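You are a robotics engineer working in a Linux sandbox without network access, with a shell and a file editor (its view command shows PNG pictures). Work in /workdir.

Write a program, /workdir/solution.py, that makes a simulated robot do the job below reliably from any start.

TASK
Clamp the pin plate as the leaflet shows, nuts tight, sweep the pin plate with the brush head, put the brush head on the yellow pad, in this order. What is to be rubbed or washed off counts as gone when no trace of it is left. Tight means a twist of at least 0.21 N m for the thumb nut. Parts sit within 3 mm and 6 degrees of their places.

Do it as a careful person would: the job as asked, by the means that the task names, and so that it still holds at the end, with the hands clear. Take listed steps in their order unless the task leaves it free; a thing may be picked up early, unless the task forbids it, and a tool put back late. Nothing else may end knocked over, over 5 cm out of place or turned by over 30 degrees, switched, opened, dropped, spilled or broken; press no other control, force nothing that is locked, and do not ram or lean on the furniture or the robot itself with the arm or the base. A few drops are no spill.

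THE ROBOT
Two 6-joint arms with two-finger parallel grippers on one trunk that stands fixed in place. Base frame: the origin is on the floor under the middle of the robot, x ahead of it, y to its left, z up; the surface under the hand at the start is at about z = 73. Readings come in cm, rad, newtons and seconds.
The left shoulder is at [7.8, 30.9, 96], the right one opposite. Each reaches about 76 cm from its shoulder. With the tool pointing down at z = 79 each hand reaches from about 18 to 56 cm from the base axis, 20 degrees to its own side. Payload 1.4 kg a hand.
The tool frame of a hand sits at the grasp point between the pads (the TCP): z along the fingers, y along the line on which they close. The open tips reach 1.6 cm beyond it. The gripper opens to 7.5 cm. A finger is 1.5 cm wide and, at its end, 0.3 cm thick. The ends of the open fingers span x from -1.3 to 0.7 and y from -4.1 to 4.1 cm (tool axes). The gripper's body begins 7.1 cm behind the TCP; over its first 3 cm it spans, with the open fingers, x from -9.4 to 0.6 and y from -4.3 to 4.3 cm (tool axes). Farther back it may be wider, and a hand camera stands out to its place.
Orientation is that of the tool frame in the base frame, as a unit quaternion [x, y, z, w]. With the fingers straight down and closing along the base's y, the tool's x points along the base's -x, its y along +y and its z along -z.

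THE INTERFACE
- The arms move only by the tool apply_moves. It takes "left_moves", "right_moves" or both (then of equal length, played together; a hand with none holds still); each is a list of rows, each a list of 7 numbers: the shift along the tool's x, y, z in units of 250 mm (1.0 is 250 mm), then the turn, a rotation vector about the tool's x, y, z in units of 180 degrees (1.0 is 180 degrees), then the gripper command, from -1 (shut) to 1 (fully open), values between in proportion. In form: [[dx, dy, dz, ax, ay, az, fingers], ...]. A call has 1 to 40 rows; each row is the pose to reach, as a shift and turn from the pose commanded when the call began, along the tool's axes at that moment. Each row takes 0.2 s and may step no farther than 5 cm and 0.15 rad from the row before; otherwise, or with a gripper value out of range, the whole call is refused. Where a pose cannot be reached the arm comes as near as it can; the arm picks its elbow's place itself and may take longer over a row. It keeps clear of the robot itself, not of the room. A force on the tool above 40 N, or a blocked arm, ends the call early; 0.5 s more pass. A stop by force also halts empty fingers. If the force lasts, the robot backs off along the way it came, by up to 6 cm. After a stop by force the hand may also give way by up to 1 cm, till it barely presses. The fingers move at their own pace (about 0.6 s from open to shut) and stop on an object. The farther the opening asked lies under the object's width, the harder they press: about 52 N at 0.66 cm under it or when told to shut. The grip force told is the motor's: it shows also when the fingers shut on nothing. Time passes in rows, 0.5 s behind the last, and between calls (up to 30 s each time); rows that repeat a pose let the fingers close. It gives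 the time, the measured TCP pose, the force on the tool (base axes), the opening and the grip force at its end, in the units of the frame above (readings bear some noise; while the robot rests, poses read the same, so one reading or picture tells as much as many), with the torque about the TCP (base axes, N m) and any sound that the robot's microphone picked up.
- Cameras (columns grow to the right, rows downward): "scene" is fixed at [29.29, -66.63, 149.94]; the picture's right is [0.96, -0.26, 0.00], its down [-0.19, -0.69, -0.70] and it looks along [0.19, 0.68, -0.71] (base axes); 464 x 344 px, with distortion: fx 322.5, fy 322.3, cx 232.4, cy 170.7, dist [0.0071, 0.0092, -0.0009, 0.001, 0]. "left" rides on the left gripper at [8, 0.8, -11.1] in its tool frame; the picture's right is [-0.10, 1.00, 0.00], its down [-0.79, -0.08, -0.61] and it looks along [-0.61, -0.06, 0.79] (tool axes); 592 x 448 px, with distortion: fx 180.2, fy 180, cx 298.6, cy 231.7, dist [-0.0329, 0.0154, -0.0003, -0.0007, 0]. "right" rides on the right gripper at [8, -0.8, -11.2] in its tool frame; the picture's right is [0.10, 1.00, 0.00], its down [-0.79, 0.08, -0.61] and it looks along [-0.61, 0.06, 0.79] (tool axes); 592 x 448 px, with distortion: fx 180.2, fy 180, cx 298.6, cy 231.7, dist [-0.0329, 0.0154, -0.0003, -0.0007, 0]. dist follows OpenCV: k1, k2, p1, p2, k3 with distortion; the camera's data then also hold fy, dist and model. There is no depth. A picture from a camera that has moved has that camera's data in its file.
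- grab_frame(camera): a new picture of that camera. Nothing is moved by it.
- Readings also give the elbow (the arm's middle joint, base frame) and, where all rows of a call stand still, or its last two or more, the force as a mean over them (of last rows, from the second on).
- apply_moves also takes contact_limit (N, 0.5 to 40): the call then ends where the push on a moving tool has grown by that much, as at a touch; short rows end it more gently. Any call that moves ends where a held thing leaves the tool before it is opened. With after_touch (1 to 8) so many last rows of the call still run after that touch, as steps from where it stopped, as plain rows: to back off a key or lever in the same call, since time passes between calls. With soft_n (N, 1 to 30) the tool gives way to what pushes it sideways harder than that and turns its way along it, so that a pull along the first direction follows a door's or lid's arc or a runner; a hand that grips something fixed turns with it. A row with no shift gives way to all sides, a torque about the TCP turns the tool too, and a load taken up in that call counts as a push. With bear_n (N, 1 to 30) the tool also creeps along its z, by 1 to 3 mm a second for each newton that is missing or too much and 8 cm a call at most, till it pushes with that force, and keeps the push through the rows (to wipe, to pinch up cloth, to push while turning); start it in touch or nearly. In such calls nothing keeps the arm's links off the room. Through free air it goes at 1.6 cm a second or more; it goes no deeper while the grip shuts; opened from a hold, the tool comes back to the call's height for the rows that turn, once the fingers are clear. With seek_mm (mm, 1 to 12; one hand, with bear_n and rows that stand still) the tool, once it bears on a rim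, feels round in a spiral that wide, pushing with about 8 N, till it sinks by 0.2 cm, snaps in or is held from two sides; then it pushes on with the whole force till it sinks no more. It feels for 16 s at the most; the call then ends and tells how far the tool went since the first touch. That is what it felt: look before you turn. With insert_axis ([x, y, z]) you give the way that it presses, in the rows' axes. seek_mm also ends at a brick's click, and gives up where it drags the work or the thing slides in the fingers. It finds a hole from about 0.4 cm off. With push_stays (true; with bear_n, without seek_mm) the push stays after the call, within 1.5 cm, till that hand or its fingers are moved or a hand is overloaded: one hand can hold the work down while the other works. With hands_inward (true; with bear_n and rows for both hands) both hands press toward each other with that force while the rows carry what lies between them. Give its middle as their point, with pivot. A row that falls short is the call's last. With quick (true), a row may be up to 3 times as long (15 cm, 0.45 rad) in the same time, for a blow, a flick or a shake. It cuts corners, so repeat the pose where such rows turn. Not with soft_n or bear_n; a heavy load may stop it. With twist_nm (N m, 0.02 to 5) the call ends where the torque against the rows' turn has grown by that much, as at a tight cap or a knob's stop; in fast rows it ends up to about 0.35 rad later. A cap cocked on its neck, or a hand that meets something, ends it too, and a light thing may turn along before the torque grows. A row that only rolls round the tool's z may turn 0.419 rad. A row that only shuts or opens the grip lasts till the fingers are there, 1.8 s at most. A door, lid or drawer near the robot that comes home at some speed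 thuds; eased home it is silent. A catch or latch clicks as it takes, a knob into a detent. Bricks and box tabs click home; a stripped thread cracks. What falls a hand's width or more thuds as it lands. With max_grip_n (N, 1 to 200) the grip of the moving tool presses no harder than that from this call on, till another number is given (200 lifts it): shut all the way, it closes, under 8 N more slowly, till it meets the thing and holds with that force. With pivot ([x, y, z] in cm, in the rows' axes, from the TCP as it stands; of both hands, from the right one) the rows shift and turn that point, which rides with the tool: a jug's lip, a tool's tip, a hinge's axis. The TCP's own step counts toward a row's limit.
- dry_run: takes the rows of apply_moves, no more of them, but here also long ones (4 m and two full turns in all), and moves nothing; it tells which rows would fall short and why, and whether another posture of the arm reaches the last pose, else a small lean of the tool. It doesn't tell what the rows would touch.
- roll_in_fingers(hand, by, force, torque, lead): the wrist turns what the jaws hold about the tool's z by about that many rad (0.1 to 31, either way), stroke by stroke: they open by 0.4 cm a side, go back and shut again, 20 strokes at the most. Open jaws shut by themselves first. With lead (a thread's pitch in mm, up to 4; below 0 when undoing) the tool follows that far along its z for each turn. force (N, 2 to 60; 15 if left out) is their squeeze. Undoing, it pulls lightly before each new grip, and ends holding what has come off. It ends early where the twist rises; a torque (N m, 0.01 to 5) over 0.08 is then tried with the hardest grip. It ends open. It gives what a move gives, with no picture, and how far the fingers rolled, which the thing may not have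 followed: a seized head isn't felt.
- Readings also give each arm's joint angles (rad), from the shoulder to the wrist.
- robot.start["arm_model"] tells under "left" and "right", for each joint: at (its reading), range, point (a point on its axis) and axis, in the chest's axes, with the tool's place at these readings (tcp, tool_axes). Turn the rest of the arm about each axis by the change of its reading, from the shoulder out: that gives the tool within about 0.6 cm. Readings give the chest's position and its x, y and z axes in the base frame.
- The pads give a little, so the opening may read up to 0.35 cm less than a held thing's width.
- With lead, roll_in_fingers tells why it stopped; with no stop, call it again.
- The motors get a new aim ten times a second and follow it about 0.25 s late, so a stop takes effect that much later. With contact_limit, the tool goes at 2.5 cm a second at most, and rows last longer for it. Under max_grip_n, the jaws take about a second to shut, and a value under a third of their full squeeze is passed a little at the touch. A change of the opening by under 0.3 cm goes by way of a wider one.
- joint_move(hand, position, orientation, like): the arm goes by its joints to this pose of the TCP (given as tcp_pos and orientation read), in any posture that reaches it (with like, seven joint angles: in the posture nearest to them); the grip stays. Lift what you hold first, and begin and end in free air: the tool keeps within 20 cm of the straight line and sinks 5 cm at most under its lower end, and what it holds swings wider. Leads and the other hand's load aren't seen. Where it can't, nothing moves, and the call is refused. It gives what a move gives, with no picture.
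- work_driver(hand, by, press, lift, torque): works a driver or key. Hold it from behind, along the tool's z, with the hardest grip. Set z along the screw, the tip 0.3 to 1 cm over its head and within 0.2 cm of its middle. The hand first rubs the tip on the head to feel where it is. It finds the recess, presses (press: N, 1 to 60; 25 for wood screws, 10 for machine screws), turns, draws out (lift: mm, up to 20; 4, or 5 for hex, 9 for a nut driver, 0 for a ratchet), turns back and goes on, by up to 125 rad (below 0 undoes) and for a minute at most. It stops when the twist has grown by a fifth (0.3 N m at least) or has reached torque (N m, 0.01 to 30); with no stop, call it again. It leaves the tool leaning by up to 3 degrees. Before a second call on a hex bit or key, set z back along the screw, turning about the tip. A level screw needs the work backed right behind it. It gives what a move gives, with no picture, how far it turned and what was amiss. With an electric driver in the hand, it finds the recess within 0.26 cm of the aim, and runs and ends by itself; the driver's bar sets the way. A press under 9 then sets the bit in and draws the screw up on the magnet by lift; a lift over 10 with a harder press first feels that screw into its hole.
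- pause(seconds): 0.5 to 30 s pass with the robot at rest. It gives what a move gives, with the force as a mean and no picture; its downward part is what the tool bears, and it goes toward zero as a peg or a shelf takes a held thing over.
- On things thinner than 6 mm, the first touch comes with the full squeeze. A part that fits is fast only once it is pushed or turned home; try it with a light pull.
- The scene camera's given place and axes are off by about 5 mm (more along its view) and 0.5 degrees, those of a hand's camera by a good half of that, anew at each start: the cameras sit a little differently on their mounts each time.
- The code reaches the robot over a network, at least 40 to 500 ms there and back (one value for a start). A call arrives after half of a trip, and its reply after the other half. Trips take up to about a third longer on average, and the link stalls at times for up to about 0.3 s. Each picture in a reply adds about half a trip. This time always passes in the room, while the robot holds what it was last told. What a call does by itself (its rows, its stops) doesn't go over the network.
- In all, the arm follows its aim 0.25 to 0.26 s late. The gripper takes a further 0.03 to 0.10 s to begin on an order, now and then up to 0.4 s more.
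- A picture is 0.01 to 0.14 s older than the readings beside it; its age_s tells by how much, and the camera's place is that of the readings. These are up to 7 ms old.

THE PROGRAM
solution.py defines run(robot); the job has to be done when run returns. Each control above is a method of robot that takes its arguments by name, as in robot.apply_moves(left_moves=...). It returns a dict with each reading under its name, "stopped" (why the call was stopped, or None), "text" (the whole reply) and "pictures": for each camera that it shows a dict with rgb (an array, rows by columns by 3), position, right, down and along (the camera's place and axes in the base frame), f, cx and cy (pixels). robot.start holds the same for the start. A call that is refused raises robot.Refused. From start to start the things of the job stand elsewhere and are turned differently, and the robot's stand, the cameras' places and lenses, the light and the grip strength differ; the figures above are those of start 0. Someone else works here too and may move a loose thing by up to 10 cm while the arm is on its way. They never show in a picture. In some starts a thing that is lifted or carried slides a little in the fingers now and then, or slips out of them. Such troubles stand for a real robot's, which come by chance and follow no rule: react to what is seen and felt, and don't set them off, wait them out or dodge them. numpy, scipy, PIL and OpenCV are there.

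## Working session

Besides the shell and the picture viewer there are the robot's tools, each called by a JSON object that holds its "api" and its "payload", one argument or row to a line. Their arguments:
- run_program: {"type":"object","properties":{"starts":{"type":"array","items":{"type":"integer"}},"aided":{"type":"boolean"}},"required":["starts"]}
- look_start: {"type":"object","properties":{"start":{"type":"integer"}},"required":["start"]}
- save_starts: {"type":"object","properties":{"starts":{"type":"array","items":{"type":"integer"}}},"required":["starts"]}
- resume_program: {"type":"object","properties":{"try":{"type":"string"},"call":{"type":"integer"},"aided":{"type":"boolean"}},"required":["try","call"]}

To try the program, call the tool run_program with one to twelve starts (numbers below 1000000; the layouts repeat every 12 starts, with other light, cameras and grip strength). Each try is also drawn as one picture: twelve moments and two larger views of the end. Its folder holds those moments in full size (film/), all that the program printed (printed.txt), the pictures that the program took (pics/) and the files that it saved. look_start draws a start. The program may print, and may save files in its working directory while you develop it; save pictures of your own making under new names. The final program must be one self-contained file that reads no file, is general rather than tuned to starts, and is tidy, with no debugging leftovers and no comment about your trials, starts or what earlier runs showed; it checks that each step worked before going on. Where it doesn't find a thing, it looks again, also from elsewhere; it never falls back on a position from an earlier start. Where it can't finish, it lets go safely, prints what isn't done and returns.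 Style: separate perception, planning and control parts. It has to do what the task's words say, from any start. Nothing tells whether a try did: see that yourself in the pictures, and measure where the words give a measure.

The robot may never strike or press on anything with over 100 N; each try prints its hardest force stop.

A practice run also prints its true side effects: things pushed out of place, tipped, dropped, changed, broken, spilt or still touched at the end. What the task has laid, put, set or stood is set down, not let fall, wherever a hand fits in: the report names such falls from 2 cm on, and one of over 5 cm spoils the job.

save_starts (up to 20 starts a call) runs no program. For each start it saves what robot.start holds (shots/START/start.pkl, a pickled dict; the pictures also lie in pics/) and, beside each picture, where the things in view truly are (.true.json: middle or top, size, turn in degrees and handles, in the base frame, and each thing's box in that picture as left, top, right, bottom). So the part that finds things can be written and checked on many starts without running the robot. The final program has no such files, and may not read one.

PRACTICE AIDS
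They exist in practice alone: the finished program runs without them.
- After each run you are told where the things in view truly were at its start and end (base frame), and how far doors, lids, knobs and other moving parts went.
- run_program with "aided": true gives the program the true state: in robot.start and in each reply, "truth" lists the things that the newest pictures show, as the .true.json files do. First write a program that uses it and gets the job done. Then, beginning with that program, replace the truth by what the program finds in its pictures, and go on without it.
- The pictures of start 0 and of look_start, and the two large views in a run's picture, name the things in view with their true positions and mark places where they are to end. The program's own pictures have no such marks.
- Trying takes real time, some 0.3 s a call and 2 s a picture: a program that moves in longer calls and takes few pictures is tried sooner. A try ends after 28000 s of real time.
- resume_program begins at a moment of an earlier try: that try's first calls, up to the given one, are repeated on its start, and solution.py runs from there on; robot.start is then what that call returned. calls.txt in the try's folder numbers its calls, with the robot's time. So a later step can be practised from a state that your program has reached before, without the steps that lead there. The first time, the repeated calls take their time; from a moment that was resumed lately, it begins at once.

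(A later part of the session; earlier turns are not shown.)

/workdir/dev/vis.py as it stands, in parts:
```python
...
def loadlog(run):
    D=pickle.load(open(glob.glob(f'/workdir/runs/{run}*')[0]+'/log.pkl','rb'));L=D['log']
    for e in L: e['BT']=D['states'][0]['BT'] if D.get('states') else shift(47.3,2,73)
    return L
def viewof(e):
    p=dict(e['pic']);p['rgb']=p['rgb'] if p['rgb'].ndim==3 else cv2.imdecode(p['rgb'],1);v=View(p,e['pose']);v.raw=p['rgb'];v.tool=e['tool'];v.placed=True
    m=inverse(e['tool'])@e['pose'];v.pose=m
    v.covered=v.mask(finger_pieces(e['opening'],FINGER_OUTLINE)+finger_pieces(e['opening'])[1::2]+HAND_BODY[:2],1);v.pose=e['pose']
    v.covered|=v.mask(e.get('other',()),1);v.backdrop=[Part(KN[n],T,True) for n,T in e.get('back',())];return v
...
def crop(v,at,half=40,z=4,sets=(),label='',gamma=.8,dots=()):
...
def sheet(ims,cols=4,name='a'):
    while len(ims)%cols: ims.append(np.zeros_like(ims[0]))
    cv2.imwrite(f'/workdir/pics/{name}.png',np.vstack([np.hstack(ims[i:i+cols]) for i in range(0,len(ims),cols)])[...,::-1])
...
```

View /workdir/pics/a.png

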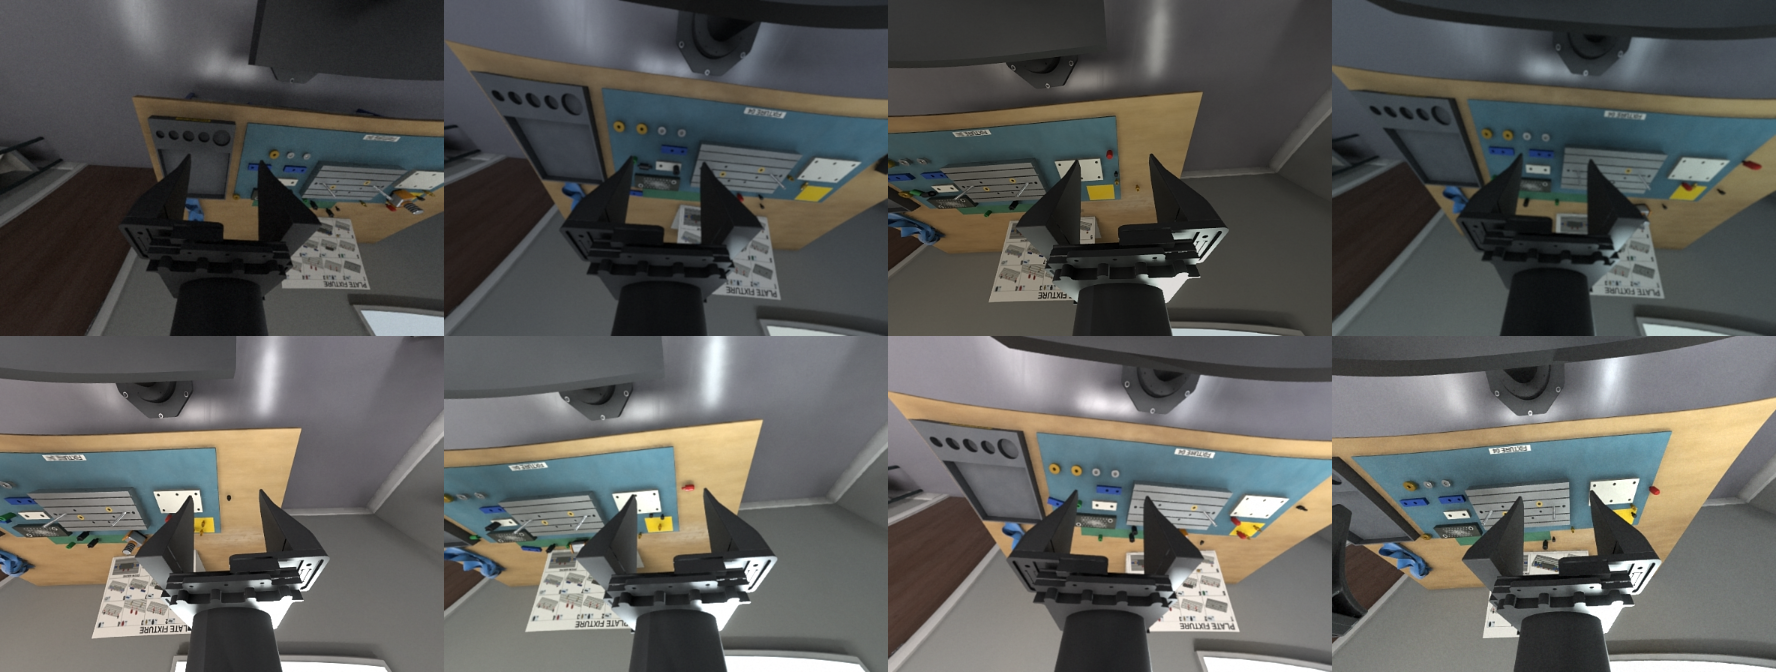

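```bash
cd /workdir/runs; for s in 96 99 102; do echo "--- $s"; grep -v "settle" 032_start$s/notes.txt | grep -B7 -A5 "SETBACK the thick" | cut -c1-200; done; echo --- 101; grep -v settle 032_start101/notes.txt | grep -A32 "== .*locating pin" | head -60 | cut -c1-200
```

```text
--- 96
 381 p77  lowered left -0.07 True [0.2, 0.2, 1.6] mm [ 0.7 -0.1 -0.7] deg [-0.2  0.  -0.2]
 385 p78  sits thick washer rating 0.68 agreement 0.45 mm [ 0.7 -0.1  0. ] deg [ 0. -0.  0.] at [  0.  -10.2   8.2] tilt 0
 385 p78  == t=637 real=1112 thick washer left 3.6 [ -9.9 -21.    1.8] lean 25 hd  -58 pit  25 jaw  -0 -> [ 0.  10.2  8.7] lean 25 hd  -30 pit  25 jaw   0 
 390 p79  refit thick washer merit 1.03 mm [-0.5 -0.2  0. ] deg [ 0.  0. -0.] at [ -9.9 -21.    1.9] tilt 0
 395 p80  refit thick washer merit 0.36 mm [ 0.8 -2.1 -8. ] deg [ 0.  0. -0.] at [ -9.8 -21.2   1.1] tilt 0
 405 p82  !sought ['thick washer'] [ -9.9 -21.    1.9] {}
 405 p82  found thick washer 1.35 True at [ -9.9 -21.    1.8] tilt 0
 405 p82  SETBACK the thick washer is not between the fingers
 405 p82  == t=671 real=1168 thick washer right 3.8 [ -9.9 -21.    1.8] lean 30 hd   16 pit  30 jaw   0 -> [ 0.  10.2  8.7] lean 30 hd   45 pit  30 jaw  -0 
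 410 p83  refit thick washer merit 1.11 mm [ 0.4  0.5 -0. ] deg [-0.  0. -0.] at [ -9.9 -21.    1.8] tilt 0
 414 p84  refit thick washer merit 0.35 mm [ 3.6  1.3 -8. ] deg [  -0.1    0.  -106.2] at [ -9.5 -20.8   1.1] tilt 0
 414 p84  at grasp mm [-0.7  0.1  0.3] deg [-0.1  0.1 -0.1]
 415 p84  shut 2.11 2.24
--- 99
 523 p109 lowered left -0.10 True [-2.3, -0.7, -0.1] mm [ 0.4  0.2 -1. ] deg [-0.6  0.  -0.2]
 527 p110 sits thick washer rating 0.70 agreement 0.54 mm [0.2 0.1 0. ] deg [0. 0. 0.] at [  0.  -10.2   8.2] tilt 0
 527 p110 == t=1097 real=1878 thick washer right 3.6 [ -9.9 -21.    1.9] lean 25 hd   15 pit  25 jaw  -0 -> [ 0.  10.2  8.7] lean 25 hd   45 pit  25 jaw  -0 
 531 p111 refit thick washer merit 1.02 mm [ 0.3 -0.1 -0. ] deg [ 0.  0. -0.] at [ -9.9 -21.    1.8] tilt 0
 536 p112 refit thick washer merit 0.23 mm [ 2.4  0.7 -8. ] deg [-0.  0.  0.] at [ -9.6 -21.    1.1] tilt 0
 549 p115 !sought ['thick washer'] [ -9.9 -21.    1.8] {}
 549 p115 found thick washer 1.30 True at [ -9.8 -21.1   1.8] tilt 0
 549 p115 SETBACK the thick washer is not between the fingers
 549 p115 == t=1137 real=1931 thick washer right 3.7 [ -9.8 -21.1   1.8] lean 25 hd  -38 pit  25 jaw  -0 -> [ 0.  10.2  8.7] lean 25 hd   45 pit  25 jaw  -0 
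 553 p116 refit thick washer merit 1.00 mm [-0.   0.6  0. ] deg [ 0.  0. -0.] at [ -9.8 -21.    1.8] tilt 0
 558 p117 refit thick washer merit 0.92 mm [-0.2 -0.2  0. ] deg [0. 0. 0.] at [ -9.9 -21.    1.8] tilt 0
 558 p117 at grasp mm [ 0.7  0.1 -0.1] deg [-0.1  0.2  0.3]
 559 p117 shut 2.16 2.24
--- 102
 398 p81  lowered left -0.03 True [-0.3, 0.1, 1.3] mm [-0.1 -0.9 -0.3] deg [-0.7 -0.1 -0.4]
 403 p82  sits thick washer rating 0.71 agreement 0.50 mm [-0.2  0.5 -0. ] deg [0.  0.1 0. ] at [  0.  -10.2   8.2] tilt 0
 403 p82  == t=663 real=1171 thick washer right 3.6 [ -9.9 -21.    1.9] lean 25 hd   15 pit  25 jaw  -0 -> [ 0.  10.2  8.7] lean 25 hd   45 pit  25 jaw  -0 
 407 p83  refit thick washer merit 1.16 mm [ 0.2 -0.3 -0. ] deg [ 0.  0. -0.] at [ -9.9 -21.    1.8] tilt 0
 412 p84  refit thick washer merit 0.32 mm [ 2.1  0.9 -8. ] deg [ 0. -0. -0.] at [ -9.7 -20.9   1.1] tilt 0
 425 p87  !sought ['thick washer'] [ -9.9 -21.    1.8] {}
 425 p87  found thick washer 1.28 True at [ -9.9 -21.    1.8] tilt 0
 425 p87  SETBACK the thick washer is not between the fingers
 425 p87  == t=697 real=1231 thick washer right 3.7 [ -9.9 -21.    1.8] lean 25 hd  -34 pit  25 jaw  -0 -> [ 0.  10.2  8.7] lean 25 hd   45 pit  25 jaw  -0 
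 429 p88  refit thick washer merit 1.11 mm [-0.   0.6  0. ] deg [0. 0. 0.] at [ -9.9 -21.    1.8] tilt 0
 433 p89  refit thick washer merit 1.02 mm [ 0.1 -0.2 -0. ] deg [0. 0. 0.] at [ -9.9 -21.    1.8] tilt 0
 433 p89  at grasp mm [0.1 0.8 0.2] deg [0.  0.  0.3]
 434 p89  shut 2.11 2.24
--- 101
  88 p23  == t=166 real=255 locating pin left 2.1 [ 1.2 18.4  2.6] lean  5 hd  -16 pit   5 jaw   0 -> [-1.5  5.8  4.3] lean  5 hd  -15 pit   5 jaw   0 
  92 p24  refit locating pin merit 1.18 mm [-0.5  0.5  0. ] deg [-0.  -0.1 -0. ] at [ 1.2 18.4  2.6] tilt 0
  97 p25  refit locating pin merit 1.33 mm [ 0.  -0.1 -0. ] deg [-0.  0. -0.] at [ 1.2 18.4  2.6] tilt 0
  97 p25  at grasp mm [1.3 0.6 0.1] deg [ 0.2 -0.   0.3]
  98 p25  shut 1.25 1.36
 102 p26    in hand 1 [0.41] mm [-0.2 -0.1 -0.1] deg [-0. -0.  0.] at [-1.4  5.7  6.8] tilt 0
 107 p26  lowered left 0.02 True [-0.7, 1.3, 0.9] mm [ 0.5 -0.4  0.2] deg [ 0.   0.2 -0.2]
 111 p27  sits locating pin rating 0.53 agreement 0.39 mm [ 0.1 -0.  -0. ] deg [-0. -0.  0.] at [-1.5  5.8  4.3] tilt 0
 111 p27  == t=206 real=330 locating pin left 24.6 [ 4.9 27.3  1.5] lean  0 hd    2 pit   0 jaw  -0 -> [-15.   15.    1.5] lean  0 hd  -90 pit   0 jaw   0 STOP
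 115 p28  refit locating pin merit 1.15 mm [ 0.5  0.3 -0. ] deg [   0.1   -0.  -178.7] at [ 5.  27.3  1.5] tilt 90
 115 p28  SETBACK the locating pin lies otherwise than it seemed
 115 p28  == t=227 real=362 locating pin left 23.9 [ 5.  27.3  1.5] lean  5 hd    4 pit   5 jaw  -0 -> [-4.5 -3.   4.5] lean  5 hd  -30 pit   5 jaw   0 STOP
 118 p29  refit locating pin merit 1.14 mm [-0.7 -0.1  0. ] deg [   0.    -0.  -179.6] at [ 4.9 27.3  1.5] tilt 90
 118 p29  SETBACK the locating pin lies otherwise than it seemed
 118 p29  == t=245 real=394 locating pin left 24.6 [ 4.9 27.3  1.5] lean  0 hd    4 pit   0 jaw  -0 -> [-15.   15.    1.5] lean  0 hd  -90 pit   0 jaw   0 STOP
 121 p30  refit locating pin merit 1.14 mm [ 1. -0.  0.] deg [ -0.1   0.  179.2] at [ 5.  27.3  1.5] tilt 90
 121 p30  SETBACK the locating pin lies otherwise than it seemed
 121 p30  == t=262 real=423 locating pin left 23.9 [ 5.  27.3  1.5] lean  5 hd    3 pit   5 jaw  -0 -> [-4.5 -3.   4.5] lean  5 hd  -30 pit   5 jaw   0 STOP
 124 p31  refit locating pin merit 1.11 mm [-0.7 -0.2  0. ] deg [ -0.    0.  177.8] at [ 4.9 27.3  1.5] tilt 90
 124 p31  SETBACK the locating pin lies otherwise than it seemed
 124 p31  == t=281 real=455 locating pin left 24.6 [ 4.9 27.3  1.5] lean  0 hd    1 pit   0 jaw  -0 -> [-15.   15.    1.5] lean  0 hd  -90 pit   0 jaw   0 STOP
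 128 p32  refit locating pin merit 1.16 mm [ 0.2  0.1 -0. ] deg [ 0.   0.  -1.4] at [ 5.  27.3  1.5] tilt 90
 132 p33  refit locating pin merit 1.24 mm [-0.1 -0.1 -0. ] deg [-0.  -0.   1.2] at [ 4.9 27.3  1.5] tilt 90
 132 p33  at grasp mm [1.  0.  0.8] deg [ 0.1 -0.  -1. ]
 133 p33  shut 1.25 1.36
 137 p34    in hand 1 [0.52] mm [ 0.3 -0.1  0.2] deg [0. 0. 0.] at [-14.9  15.    2.7] tilt 90
 139 p34  lowered left -0.01 True [2.2, -1.3, 1.6] mm [ 0.1 -0.1 -0.1] deg [0.3 0.1 0.1]
 143 p35  refit locating pin merit 1.23 mm [-0.2  0.1 -0. ] deg [-0.   0.   0.6] at [-15.   15.    1.5] tilt 90
 143 p35  == t=322 real=524 locating pin left 12.7 [-15.   15.    1.5] lean 35 hd  -89 pit -35 jaw  -0 -> [ 1.5 -5.8  4.3] lean 55 hd  -30 pit  55 jaw   0 
 147 p36  refit locating pin merit 1.33 mm [ 0.2  0.8 -0. ] deg [ 0.  -0.  -1.2] at [-15.   15.1   1.5] tilt 90
 152 p37  refit locating pin merit 1.28 mm [0.1 0.2 0. ] deg [-0.   0.   0.2] at [-15.   15.1   1.5] tilt 90
 152 p37  at grasp mm [-0.2  0.5  1.9] deg [ 0.4 -0.1 -0.5]
 153 p37  shut 1.25 1.36
 157 p38    in hand 1 [0.73] mm [-0.1 -0.  -0. ] deg [ 0. -0. -0.] at [ 1.4 -5.9  6.4] tilt 1
 161 p38  lowered left 0.06 True [-3.1, 2.4, 3.2] mm [ 0.2 -2.1  0.6] deg [-0.1  0.1 -0.3]
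 165 p39  sits locating pin rating 0.46 agreement 0.65 mm [ 1.  -2.5  0. ] deg [ 0. -0.  0.] at [ 1.5 -5.8  4.3] tilt 0
 165 p39  == t=370 real=608 stop pin left 0.8 [12.   4.9  2.7] lean 30 hd    7 pit  30 jaw   0 -> [ 3.9 -2.8  4.5] lean 30 hd  -30 pit  30 jaw   0 
 169 p40  refit stop pin merit 1.11 mm [-0.4  0.5 -0. ] deg [-0. -0.  0.] at [12.   5.   2.7] tilt 0
 173 p41  refit stop pin merit 0.94 mm [ 0.2 -0.6  0. ] deg [0. 0. 0.] at [12.   4.9  2.8] tilt 0
 173 p41  at grasp mm [-1.   0.5  0.1] deg [-0.3  0.5 -0.3]
 174 p41  shut 1.76 1.84
 178 p42    in hand 1 [0.35] mm [-1.1 -0.1 -0.7] deg [-0.  0.  0.] at [ 4.2 -2.5  7.1] tilt 0
 180 p42  lowered left -0.04 True [-0.1, 0.6, -0.7] mm [ 1.3  0.  -0.4] deg [-0.  -0.2  0.3]
 185 p43  sits stop pin rating 0.74 agreement 0.56 mm [ 0.4 -0.4 -0. ] deg [-0.1  0.   0. ] at [ 3.9 -2.8  4.5] tilt 0
 185 p43  == t=403 real=660 stop pin left 2.6 [17.5  3.3  1.9] lean 40 hd  -29 pit  40 jaw   0 -> [3.9 2.8 4.5] lean 40 hd  -45 pit  40 jaw   0 
 189 p44  refit stop pin merit 1.27 mm [-1.5  0.7  0. ] deg [-0. -0. -0.] at [17.3  3.4  2. ] tilt 0
 193 p45  refit stop pin merit 1.27 mm [ 0.  -0.1 -0. ] deg [-0. -0. -0.] at [17.3  3.4  1.9] tilt 0
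 193 p45  at grasp mm [-0.1 -0.  -1.5] deg [0.2 0.8 0.3]
 194 p45  shut 1.76 1.84
 198 p46    in hand 1 [0.59] mm [ 0.6 -0.   0.5] deg [ 0. -0. -0.] at [4.  3.1 6.9] tilt 0
 201 p46  lowered left 0.14 True [-3.0, 1.1, -0.1] mm [0.1 0.8 1.4] deg [0.4 0.7 0.3]
 205 p47  sits stop pin rating 0.70 agreement 0.47 mm [ 0.2 -0.8 -0. ] deg [-0.1  0.1  0. ] at [3.9 2.8 4.5] tilt 0
 205 p47  == t=437 real=710 heel post right 0.2 [  1.7 -21.    3.4] lean  0 hd   15 pit  -0 jaw  -0 -> [  0.  -13.4   5. ] lean  0 hd   90 pit   0 jaw   0 
 210 p48  refit heel post merit 1.51 mm [-0.  -0.1  0. ] deg [ 0.  -0.1 -0. ] at [  1.7 -21.    3.4] tilt 0
 214 p49  refit heel post merit 1.23 mm [-0.1 -0.   0. ] deg [-0.1 -0.   0. ] at [  1.7 -21.    3.4] tilt 0
 214 p49  at grasp mm [ 0.2  1.3 -0.7] deg [0.2 0.1 0.3]
 215 p49  shut 2.07 2.14
 219 p50    in hand 1 [0.77] mm [0.7 0.  0.3] deg [-0.  0. -0.] at [ -0.2 -13.6  10.3] tilt 0
 224 p50  lowered left -0.01 True [2.0, 0.6, 1.9] mm [ 0.5 -0.6 -0.1] deg [0.4 0.1 0.1]
 228 p51  sits heel post rating 0.63 agreement 0.90 mm [ 0.3 -0.2 -0. ] deg [0.  0.1 0. ] at [  0.  -13.4   5. ] tilt 0
```

```bash
cd /workdir/runs; grep -v "settle" 032_start97/notes.txt | awk '/== .*stop pin/{f=1} /== .*strap/{f=0} f' | cut -c1-190 | grep -v "in hand 1" | head -130
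```

```text
 136 p33  == t=248 real=407 stop pin left 0.2 [12.3 22.1  2.7] lean 15 hd  -10 pit  15 jaw  -0 -> [3.9 2.8 4.5] lean 15 hd  -30 pit  15 jaw   0 
 141 p34  refit stop pin merit 1.53 mm [0.  0.2 0. ] deg [ 0. -0. -0.] at [12.3 22.1  2.7] tilt 0
 145 p35  refit stop pin merit 1.51 mm [-0.2  0.2 -0. ] deg [ 0. -0.  0.] at [12.2 22.1  2.7] tilt 0
 145 p35  at grasp mm [ 1.  -0.7  1.7] deg [-0.1 -0.1  0.1]
 146 p35  shut 1.76 1.84
 152 p36  lowered left 0.01 True [1.0, -0.6, 2.9] mm [-0.5 -0.3  0.1] deg [ 0.1  0.3 -0.2]
 156 p37  sits stop pin rating 0.78 agreement 0.59 mm [ 0.  -0.4 -0. ] deg [ 0.1 -0.1  0. ] at [3.9 2.8 4.5] tilt 0
 156 p37  == t=281 real=462 stop pin left 4.8 [-6.1 45.5  0.9] lean 30 hd   91 pit -30 jaw  -0 -> [ 3.9 -2.8  4.5] lean 60 hd  -15 pit  60 jaw   0 
 160 p38  refit stop pin merit 1.56 mm [ 0.5 -0.8  0. ] deg [-0.  -0.   0.2] at [-6.1 45.5  0.9] tilt 90
 164 p39  refit stop pin merit 1.51 mm [-0.1 -0.2 -0. ] deg [0.  0.  0.4] at [-6.1 45.4  0.9] tilt 90
 164 p39  at grasp mm [-0.1 -0.2 -0.6] deg [ 0.1  0.1 -0.9]
 165 p39  shut 1.76 1.84
 174 p40  lowered left 1.27 True [0.7, -1.1, 0.4] mm [ 6.4 -4.1 12.7] deg [-1.7 -1.8  0.3]
 181 p42    in hand 2 [0.31, 0.76] mm [ 0.9 -0.1  1.3] deg [-0.  0.  0.] at [ 4.  -2.9  6.6] tilt 0
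 185 p42  lowered left 1.04 True [-0.1, 0.8, 0.1] mm [ 4.6 -4.2 10.4] deg [-1.1 -1.3  0.4]
 191 p43  lowered left 1.08 True [0.3, 1.2, 0.2] mm [ 6.7 -4.8 10.8] deg [-1.7 -2.2  0.6]
 197 p44  lowered left 1.22 True [1.1, -0.5, 0.2] mm [ 6.7 -5.5 12.2] deg [-1.5 -2.1  0.5]
 204 p45  lowered left 1.17 True [0.7, -0.1, -0.8] mm [ 5.3 -3.8 11.7] deg [-0.9 -1.5  0.6]
 212 p46  lowered left 1.23 True [0.5, -0.1, 0.2] mm [ 6.  -4.9 12.3] deg [-1.7 -1.5  0.6]
 221 p48    in hand 2 [0.68, 0.3] mm [-0.4 -0.1  1.3] deg [ 0.  0. -0.] at [ 4.1 -2.7  6.7] tilt 0
 225 p48  lowered left 1.11 True [-0.1, 0.2, 0.2] mm [ 7.1 -5.9 11.1] deg [-1.6 -2.   0.6]
 231 p49  lowered left 1.20 True [0.1, 0.5, 1.1] mm [ 6.5 -4.5 12. ] deg [-1.6 -2.2  0.7]
 238 p50  lowered left 1.18 True [-1.0, -0.4, -1.0] mm [ 5.2 -4.3 11.8] deg [-1.2 -1.5  0.6]
 244 p51  lowered left 1.23 True [0.5, -0.7, -1.3] mm [ 5.5 -4.9 12.3] deg [-1.7 -2.   0.7]
 245 p51  SETBACK the stop pin does not go into its place
 251 p52  !set down stop pin at [ 4.5 -3.1  5.6] tilt 1
 263 p55  !sought ['stop pin'] [ 4.5 -3.1  5.6] {}
 263 p55  found stop pin 1.57 True at [ 4.4 -3.4  5.7] tilt 0
 263 p55  == t=449 real=744 stop pin right 0.4 [ 4.4 -3.4  5.7] lean 20 hd   31 pit  20 jaw   0 -> [ 3.9 -2.8  4.5] lean 20 hd   30 pit  20 jaw   0 
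 268 p56  refit stop pin merit 1.55 mm [-0.3 -0.3  0.1] deg [-0.  0. -0.] at [ 4.3 -3.5  5.8] tilt 0
 273 p57  refit stop pin merit 1.61 mm [-0. -0.  0.] deg [ 0.  0. -0.] at [ 4.3 -3.5  5.8] tilt 0
 273 p57  at grasp mm [0.9 0.2 1.6] deg [ 0.3 -0.6  0.2]
 274 p57  shut 1.73 1.84
 280 p58  lowered left 0.15 True [-2.7, -1.1, 0.1] mm [ 0.  -0.6  1.5] deg [ 0.  -0.2  0.3]
 284 p59  sits stop pin rating 0.78 agreement 0.66 mm [0.2 0.  0. ] deg [-0.1  0.1  0. ] at [ 3.9 -2.8  4.5] tilt 0
 284 p59  == t=485 real=795 heel post right 0.2 [  1.7 -26.    3.4] lean  0 hd    0 pit  -0 jaw  -0 -> [  0.  -13.4   5. ] lean  0 hd   90 pit   0 jaw   0 
 288 p60  refit heel post merit 1.36 mm [-0.1 -0.4  0. ] deg [ 0. -0. -0.] at [  1.7 -26.    3.4] tilt 0
 296 p61  refit heel post merit 1.19 mm [0.  0.1 0.1] deg [ 0.  0. -0.] at [  1.7 -26.    3.4] tilt 0
 296 p61  at grasp mm [0.6 0.1 0. ] deg [-0.2 -0.4  0.1]
 297 p61  shut 2.08 2.14
 304 p62  lowered left -0.03 True [2.4, 1.5, 1.8] mm [ 0.3 -0.7 -0.3] deg [ 0.  -0.6 -0. ]
 308 p63  sits heel post rating 0.63 agreement 0.89 mm [-0.  -0.1  0. ] deg [-0.3 -0.1  0. ] at [  0.  -13.4   5. ] tilt 0
 308 p63  == t=522 real=853 heel post right 2.8 [ 17.5 -15.2   2.5] lean 40 hd   18 pit  40 jaw  -0 -> [ 0.  13.4  5. ] lean 40 hd   75 pit  40 jaw   0 
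 312 p64  refit heel post merit 1.15 mm [-0.3 -0.7 -0. ] deg [ 0.1 -0.1 -0. ] at [ 17.4 -15.3   2.5] tilt 0
 316 p65  refit heel post merit 1.06 mm [-0.1  0.2 -0. ] deg [ 0.  0. -0.] at [ 17.4 -15.2   2.5] tilt 0
 316 p65  at grasp mm [ 0.7 -0.3  0.5] deg [-0.  -0.1  0.2]
 317 p65  shut 2.08 2.14
 326 p66  lowered left 1.11 True [0.3, 0.1, 1.3] mm [-0.7 -0.1 11.1] deg [-0.6 -0.1 -0.2]
 333 p68    in hand 2 [0.46, 0.13] mm [-0.2 -0.3  0.1] deg [-0. -0.  0.] at [-0.  13.1  7. ] tilt 1
 338 p68  lowered left 0.99 True [0.3, -0.5, 1.7] mm [ 0.  -0.4  9.9] deg [-1.4  0.1 -0.4]
 343 p69  lowered left 1.21 True [-2.5, -1.1, 0.0] mm [ 1.7  1.4 12.1] deg [ 0.3 -0.4 -0.4]
 351 p70  lowered left 1.23 True [1.6, -0.4, 1.7] mm [ 1.7 -0.7 12.3] deg [-0.1 -1.3 -0.6]
 359 p71  lowered left 1.09 True [-1.1, -3.5, 1.7] mm [ 0.3  1.3 10.9] deg [-0.4 -0.8 -0.5]
 366 p72  lowered left 1.01 True [0.3, -0.8, -0.1] mm [-0.6 -0.5 10.1] deg [-0.9 -0.  -0.6]
 373 p74    in hand 2 [0.48, 0.61] mm [-0.4  0.1  0.2] deg [ 0. -0. -0.] at [ 0.1 13.3  7.1] tilt 1
 376 p74  lowered left 1.25 True [-2.6, -1.8, -0.7] mm [ 1.1  3.  12.5] deg [-0.1 -0.3 -0.5]
 384 p75  lowered left 0.92 True [2.6, 1.3, 2.2] mm [0.8 2.4 9.2] deg [-0.3 -0.6 -0.5]
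 391 p76  lowered left 1.29 True [0.9, 0.8, 1.4] mm [ 1.   0.9 12.9] deg [-0.5 -0.7 -0.5]
 399 p77  lowered left 0.98 True [0.4, 0.3, 0.5] mm [2.2 3.7 9.8] deg [-0.1 -1.  -0.5]
 400 p77  SETBACK the heel post does not go into its place
 406 p78  !set down heel post at [-13.8  11.    3.4] tilt 1
 418 p80  !sought ['heel post'] [-13.8  11.    3.4] {}
 418 p80  found heel post 1.74 True at [-13.9  11.    3.3] tilt 0
 418 p80  == t=690 real=1349 heel post left 0.2 [-13.9  11.    3.3] lean  0 hd  -26 pit  -0 jaw  -0 -> [ 0.  13.4  5. ] lean  0 hd   45 pit   0 jaw   0 
 423 p81  refit heel post merit 1.43 mm [-0.2  0.4 -0. ] deg [ 0. -0.  0.] at [-13.9  11.1   3.3] tilt 0
 427 p82  refit heel post merit 1.37 mm [ 0.1  0.3 -0. ] deg [0. 0. 0.] at [-13.9  11.1   3.3] tilt 0
 427 p82  at grasp mm [ 0.9 -0.8  0.3] deg [-0.3 -0.8 -0.7]
 428 p82  shut 2.08 2.14
 437 p83  lowered left 0.12 True [1.1, 0.0, 1.0] mm [-0.4 -0.1  1.2] deg [ 0.1 -0.2 -0.2]
 441 p84  sits heel post rating 0.62 agreement 0.90 mm [0.3 0.3 0. ] deg [ 0.1 -0.   0. ] at [ 0.  13.4  5. ] tilt 0
 441 p84  == t=733 real=1425 buffer sleeve right 6.4 [17.4 -7.2  1.3] lean 40 hd   45 pit  40 jaw   0 -> [ 0.  10.2  5.1] lean 40 hd   45 pit  40 jaw   0 
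 447 p85  refit buffer sleeve merit 1.44 mm [-0.4  1.  -0. ] deg [0. 0. 0.] at [17.3 -7.1  1.3] tilt 0
 451 p86  refit buffer sleeve merit 1.45 mm [-0.  0. -0.] deg [-0.  0.  0.] at [17.3 -7.1  1.3] tilt 0
 451 p86  at grasp mm [-0.2  0.6  1.2] deg [ 0.2  0.3 -0.4]
 452 p86  shut 1.59 1.76
 458 p87  lowered left 0.04 True [-1.5, -2.7, 1.4] mm [0.1 0.4 0.4] deg [ 0.   0.4 -0.1]
 462 p88  sits buffer sleeve rating 0.58 agreement 0.59 mm [ 1.   0.5 -0. ] deg [-0.1 -0.3  0. ] at [ 0.  10.2  5.1] tilt 0
 462 p88  == t=774 real=1519 buffer sleeve right 17.6 [  9.  -43.8   0.9] lean 15 hd   94 pit -15 jaw   0 -> [-15.  -12.    1.7] lean 15 hd   90 pit -15 jaw   0 STOP
 466 p89  refit buffer sleeve merit 1.54 mm [ 0.5  4.1 -0. ] deg [-0.  -0.  -0.5] at [  9.  -43.4   0.9] tilt 90
 466 p89  SETBACK the buffer sleeve lies otherwise than it seemed
 466 p89  == t=800 real=1565 buffer sleeve right 18.3 [  9.  -43.4   0.9] lean  5 hd   93 pit  -5 jaw   0 -> [-15.    6.    1.7] lean  5 hd   90 pit  -5 jaw   0 STOP
 469 p90  refit buffer sleeve merit 1.24 mm [ 0.5 -0.2  0. ] deg [ 0.   0.  -0.2] at [  9.1 -43.4   0.9] tilt 90
 474 p91  refit buffer sleeve merit 1.18 mm [-0.2 -0.1  0. ] deg [-0. -0.  0.] at [  9.1 -43.4   0.9] tilt 90
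 474 p91  at grasp mm [-0.1  1.5 -0.2] deg [ 0.2 -0.  -0.2]
 475 p91  shut 1.59 1.76
 481 p92  lowered left 0.05 True [1.4, 0.7, 1.3] mm [ 1.9 -0.   0.5] deg [ 0.3 -0.4 -0. ]
 485 p93  refit buffer sleeve merit 1.39 mm [ 1.4  0.3 -0. ] deg [-0.  -0.   1.3] at [-14.9   6.    1.7] tilt 90
 485 p93  == t=848 real=1631 buffer sleeve left 3.8 [-14.9   6.    1.7] lean 30 hd  -89 pit -30 jaw  -0 -> [  0.  -10.2   5.1] lean 60 hd  -30 pit  60 jaw   0 
 490 p94  refit buffer sleeve merit 1.46 mm [0.1 0.8 0. ] deg [ 0.  -0.  -2.1] at [-14.9   6.1   1.7] tilt 90
 494 p95  refit buffer sleeve merit 1.39 mm [ 0.3  0.3 -0. ] deg [-0.  0.  1.] at [-14.8   6.1   1.7] tilt 90
 494 p95  at grasp mm [0.5 0.2 0.2] deg [ 0.1 -0.3 -0.2]
 495 p95  shut 1.59 1.76
 504 p96  lowered left 6.34 True [-1.8, 1.2, 2.8] mm [ 0.6 -0.3 63.4] deg [ 0.6 -0.4  0.1]
 512 p98    in hand 2 [0.79, 0.39] mm [-0.6 -0.   0.3] deg [-0. -0.  0.] at [  0.2 -10.3  12.6] tilt 1
 517 p98  lowered left 0.07 True [-3.7, 1.7, 2.3] mm [ 1.1 -0.2  0.7] deg [ 0.4 -0.7  0.3]
 521 p99  sits buffer sleeve rating 0.68 agreement 0.56 mm [ 1.6 -0.5  0. ] deg [-0. -0.  0.] at [  0.  -10.2   5.1] tilt 0
 521 p99  == t=914 real=1731 pin plate right 3.0 [  9.2 -26.8   1.7] lean 20 hd   90 pit  20 jaw   1 -> [0.  0.  5.8] lean 20 hd   90 pit  20 jaw   0 
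 526 p100 refit pin plate merit 1.38 mm [ 0.6  0.8 -0.2] deg [ 0.  -0.6  0.1] at [  9.2 -26.7   1.7] tilt 0
 531 p101 refit pin plate merit 1.37 mm [-0.1 -0.2  0. ] deg [-0.1 -0.  -0.1] at [  9.2 -26.7   1.7] tilt 0
 531 p101 at grasp mm [0.  1.8 1.2] deg [ 0.6 -0.3  0.2]
 532 p101 corrected mm [-0.4 -0.   0.1] deg [ 0.6 -0.1  0. ]
 533 p101 shut 5.59 5.6
 540 p102 lowered left -0.02 True [-0.3, -0.8, 1.0] mm [-0.1  0.6 -0.2] deg [-0.   0.3  0.3]
 544 p103 sits pin plate rating 0.42 agreement 0.81 mm [0.4 0.  0. ] deg [0.  0.1 0.1] at [0.  0.  5.8] tilt 0
```

```bash
cd /workdir/runs; for d in 0[23]*; do [ -f $d/notes.txt ] && grep -q "refit locating pin.*tilt 90" $d/notes.txt && { echo "-- $d"; grep -E "(refit|sits) locating pin" $d/notes.txt | grep -E "tilt 90|sits" | sed -E 's/mm \[[^]]*\] deg/deg/; s/locating pin//' | cut -c1-150; }; done | head -70
cd /workdir/dev; cat > t.py <<'E'
from vis import *
L=loadlog('032_start101')
ims=[]
for k in (28,29,32,33,34,35,36,37,38,39):
    v=viewof(L[k]);pcs=[p for n,p in L[k]['pieces'] if 'pin' in n or 'in hand' in n][-1]
    c=np.vstack(pcs).mean(0)
    ims.append(crop(v,c,32,5,[],f'p{k}'))
sheet(ims,5)
E
OMP_NUM_THREADS=1 python t.py
```

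```text
-- 028_start53
  90 p30  sits  rating 0.50 agreement 0.28 deg [0. 0. 0.] at [-1.5  5.8  4.3] tilt 0 | err mm [ 0.   0.  -0.5] true tilt 0
  96 p33  sits  rating 0.45 agreement 0.32 deg [-0.1  0.   0. ] at [-1.5  5.8  4.3] tilt 0 | err mm [ 0.   0.  -0.5] true tilt 0
  98 p34  refit  merit -0.83 deg [-0.   0.1  0. ] at [ 4.9 27.3  1.5] tilt 90
 106 p38  refit  merit 0.46 deg [-0.   0.  -1.6] at [ 9.7 33.   1.5] tilt 90 | err mm [ 0.9  0.2 -0.2] true tilt 90
 114 p42  refit  merit 0.38 deg [-0.   0.  -1.8] at [ 9.2 33.   1.5] tilt 90 | err mm [-4.4  0.  -0.2] true tilt 90
 122 p46  refit  merit 0.41 deg [-0.   0.   3.5] at [ 9.5 32.9  1.5] tilt 90 | err mm [-0.6 -0.7 -0.2] true tilt 90
 125 p47  refit  merit 0.35 deg [-0.   0.   2.4] at [ 9.5 32.9  1.5] tilt 90 | err mm [-0.7 -0.6 -0.2] true tilt 90
 134 p49  refit  merit 1.29 deg [-0.  -0.  -0.2] at [-14.7  -2.8   1.5] tilt 90 | err mm [-0.1 -0.8 -0.2] true tilt 90
 137 p50  refit  merit 1.37 deg [ 0.   0.  -0.5] at [-14.7  -2.8   1.5] tilt 90 | err mm [-0.1 -1.  -0.2] true tilt 90
 140 p51  refit  merit 1.43 deg [0.  0.  0.2] at [-14.7  -2.8   1.5] tilt 90 | err mm [-0.1 -0.9 -0.2] true tilt 90
 150 p53  sits  rating 0.44 agreement 0.72 deg [0. 0. 0.] at [ 1.5 -5.8  4.3] tilt 0 | err mm [ 0.  -1.  -0.5] true tilt 0
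-- 028_start59
 115 p41  sits  rating 0.51 agreement 0.41 deg [0. 0. 0.] at [-1.5  5.8  4.3] tilt 0 | err mm [ 0.   0.  -0.5] true tilt 0
 117 p42  refit  merit 0.88 deg [0.  0.  0.7] at [ 5.1 33.6  1.5] tilt 90 | err mm [-1.  -0.5 -0.2] true tilt 90
 121 p43  refit  merit 0.91 deg [  0.   -0.  178.4] at [ 5.2 33.6  1.5] tilt 90 | err mm [-0.4 -0.6 -0.2] true tilt 90
 134 p46  refit  merit 1.18 deg [ -0.   -0.  155.6] at [-15.2 -11.7   1.5] tilt 90 | err mm [-0.5 -0.9 -0.2] true tilt 90
 137 p47  refit  merit 1.17 deg [ 0. -0.  1.] at [-15.2 -11.6   1.5] tilt 90 | err mm [ 0.1 -0.2 -0.2] true tilt 90
 141 p48  refit  merit 1.26 deg [ 0.  -0.  -0.4] at [-15.2 -11.6   1.5] tilt 90 | err mm [ 0.1 -0.2 -0.2] true tilt 90
 150 p50  refit  merit 1.15 deg [ 0.  -0.   0.5] at [-15.   -3.    1.5] tilt 90 | err mm [ 0.2  0.1 -0.2] true tilt 90
 153 p51  refit  merit 1.30 deg [-0.   0.   0.6] at [-15.   -3.    1.5] tilt 90 | err mm [ 0.3  0.2 -0.2] true tilt 90
 156 p52  refit  merit 1.38 deg [-0.   0.  -0.2] at [-15.   -3.    1.5] tilt 90 | err mm [ 0.3  0.3 -0.2] true tilt 90
 168 p54  sits  rating 0.44 agreement 0.67 deg [-0.   0.1  0. ] at [ 1.5 -5.8  4.3] tilt 0 | err mm [ 0.   0.  -0.5] true tilt 0
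-- 029_start65
 111 p27  sits  rating 0.49 agreement 0.58 deg [-0.   0.1  0. ] at [-1.5  5.8  4.3] tilt 0 | err mm [ 0.   0.  -0.5] true tilt 0
 115 p28  refit  merit 1.34 deg [-0.   0.   0.2] at [ 5.  27.3  1.5] tilt 90 | err mm [ 0.5  0.1 -0.2] true tilt 90
 119 p29  refit  merit 1.37 deg [ 0.  -0.  -0.4] at [ 4.9 27.3  1.5] tilt 90 | err mm [ 0.5  0.  -0.2] true tilt 90
 130 p31  refit  merit 1.28 deg [-0.   0.  -0.1] at [-15.1  15.1   1.5] tilt 90 | err mm [ 0.2 -0.1 -0.2] true tilt 90
 135 p32  refit  merit 1.27 deg [0.  0.  0.4] at [-15.1  15.1   1.5] tilt 90 | err mm [-0.   0.3 -0.2] true tilt 90
 139 p33  refit  merit 1.32 deg [-0.  -0.   0.1] at [-15.1  15.1   1.5] tilt 90 | err mm [ 0.   0.3 -0.2] true tilt 90
 162 p37  sits  rating 0.49 agreement 0.79 deg [0. 0. 0.] at [ 1.5 -5.8  4.3] tilt 0 | err mm [ 0.   0.  -0.5] true tilt 0
-- 031_start71
 105 p27  sits  rating 0.49 agreement 0.42 deg [ 0.1 -0.   0. ] at [-1.5  5.8  4.3] tilt 0 | err mm [ 0.   0.  -0.5] true tilt 0
 109 p28  refit  merit 1.15 deg [ 0.   0.  -0.6] at [ 5.2 33.7  1.5] tilt 90 | err mm [-0.  -0.5 -0.2] true tilt 90
 113 p29  refit  merit 0.96 deg [ 0.   0.  -0.8] at [ 5.2 33.7  1.5] tilt 90 | err mm [-0.3 -0.4 -0.2] true tilt 90
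 124 p31  refit  merit 1.27 deg [ 0.   0.  -0.4] at [-15.   33.    1.5] tilt 90 | err mm [ 0.2  1.  -0.2] true tilt 90
 127 p32  refit  merit 1.39 deg [-0.  -0.   0.8] at [-15.   32.9   1.5] tilt 90 | err mm [ 0.3 -0.3 -0.2] true tilt 90
 131 p33  refit  merit 1.34 deg [-0.  -0.   0.5] at [-15.   32.8   1.5] tilt 90 | err mm [ 0.5 -0.7 -0.2] true tilt 90
 145 p35  sits  rating 0.44 agreement 0.65 deg [ 0.  -0.1  0. ] at [ 1.5 -5.8  4.3] tilt 0 | err mm [ 0.   0.  -0.5] true tilt 0
-- 032_start101
 111 p27  sits  rating 0.53 agreement 0.39 deg [-0. -0.  0.] at [-1.5  5.8  4.3] tilt 0
 115 p28  refit  merit 1.15 deg [   0.1   -0.  -178.7] at [ 5.  27.3  1.5] tilt 90
 118 p29  refit  merit 1.14 deg [   0.    -0.  -179.6] at [ 4.9 27.3  1.5] tilt 90
 121 p30  refit  merit 1.14 deg [ -0.1   0.  179.2] at [ 5.  27.3  1.5] tilt 90
 124 p31  refit  merit 1.11 deg [ -0.    0.  177.8] at [ 4.9 27.3  1.5] tilt 90
 128 p32  refit  merit 1.16 deg [ 0.   0.  -1.4] at [ 5.  27.3  1.5] tilt 90
 132 p33  refit  merit 1.24 deg [-0.  -0.   1.2] at [ 4.9 27.3  1.5] tilt 90
 143 p35  refit  merit 1.23 deg [-0.   0.   0.6] at [-15.   15.    1.5] tilt 90
 147 p36  refit  merit 1.33 deg [ 0.  -0.  -1.2] at [-15.   15.1   1.5] tilt 90
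 152 p37  refit  merit 1.28 deg [-0.   0.   0.2] at [-15.   15.1   1.5] tilt 90
 165 p39  sits  rating 0.46 agreement 0.65 deg [ 0. -0.  0.] at [ 1.5 -5.8  4.3] tilt 0
```

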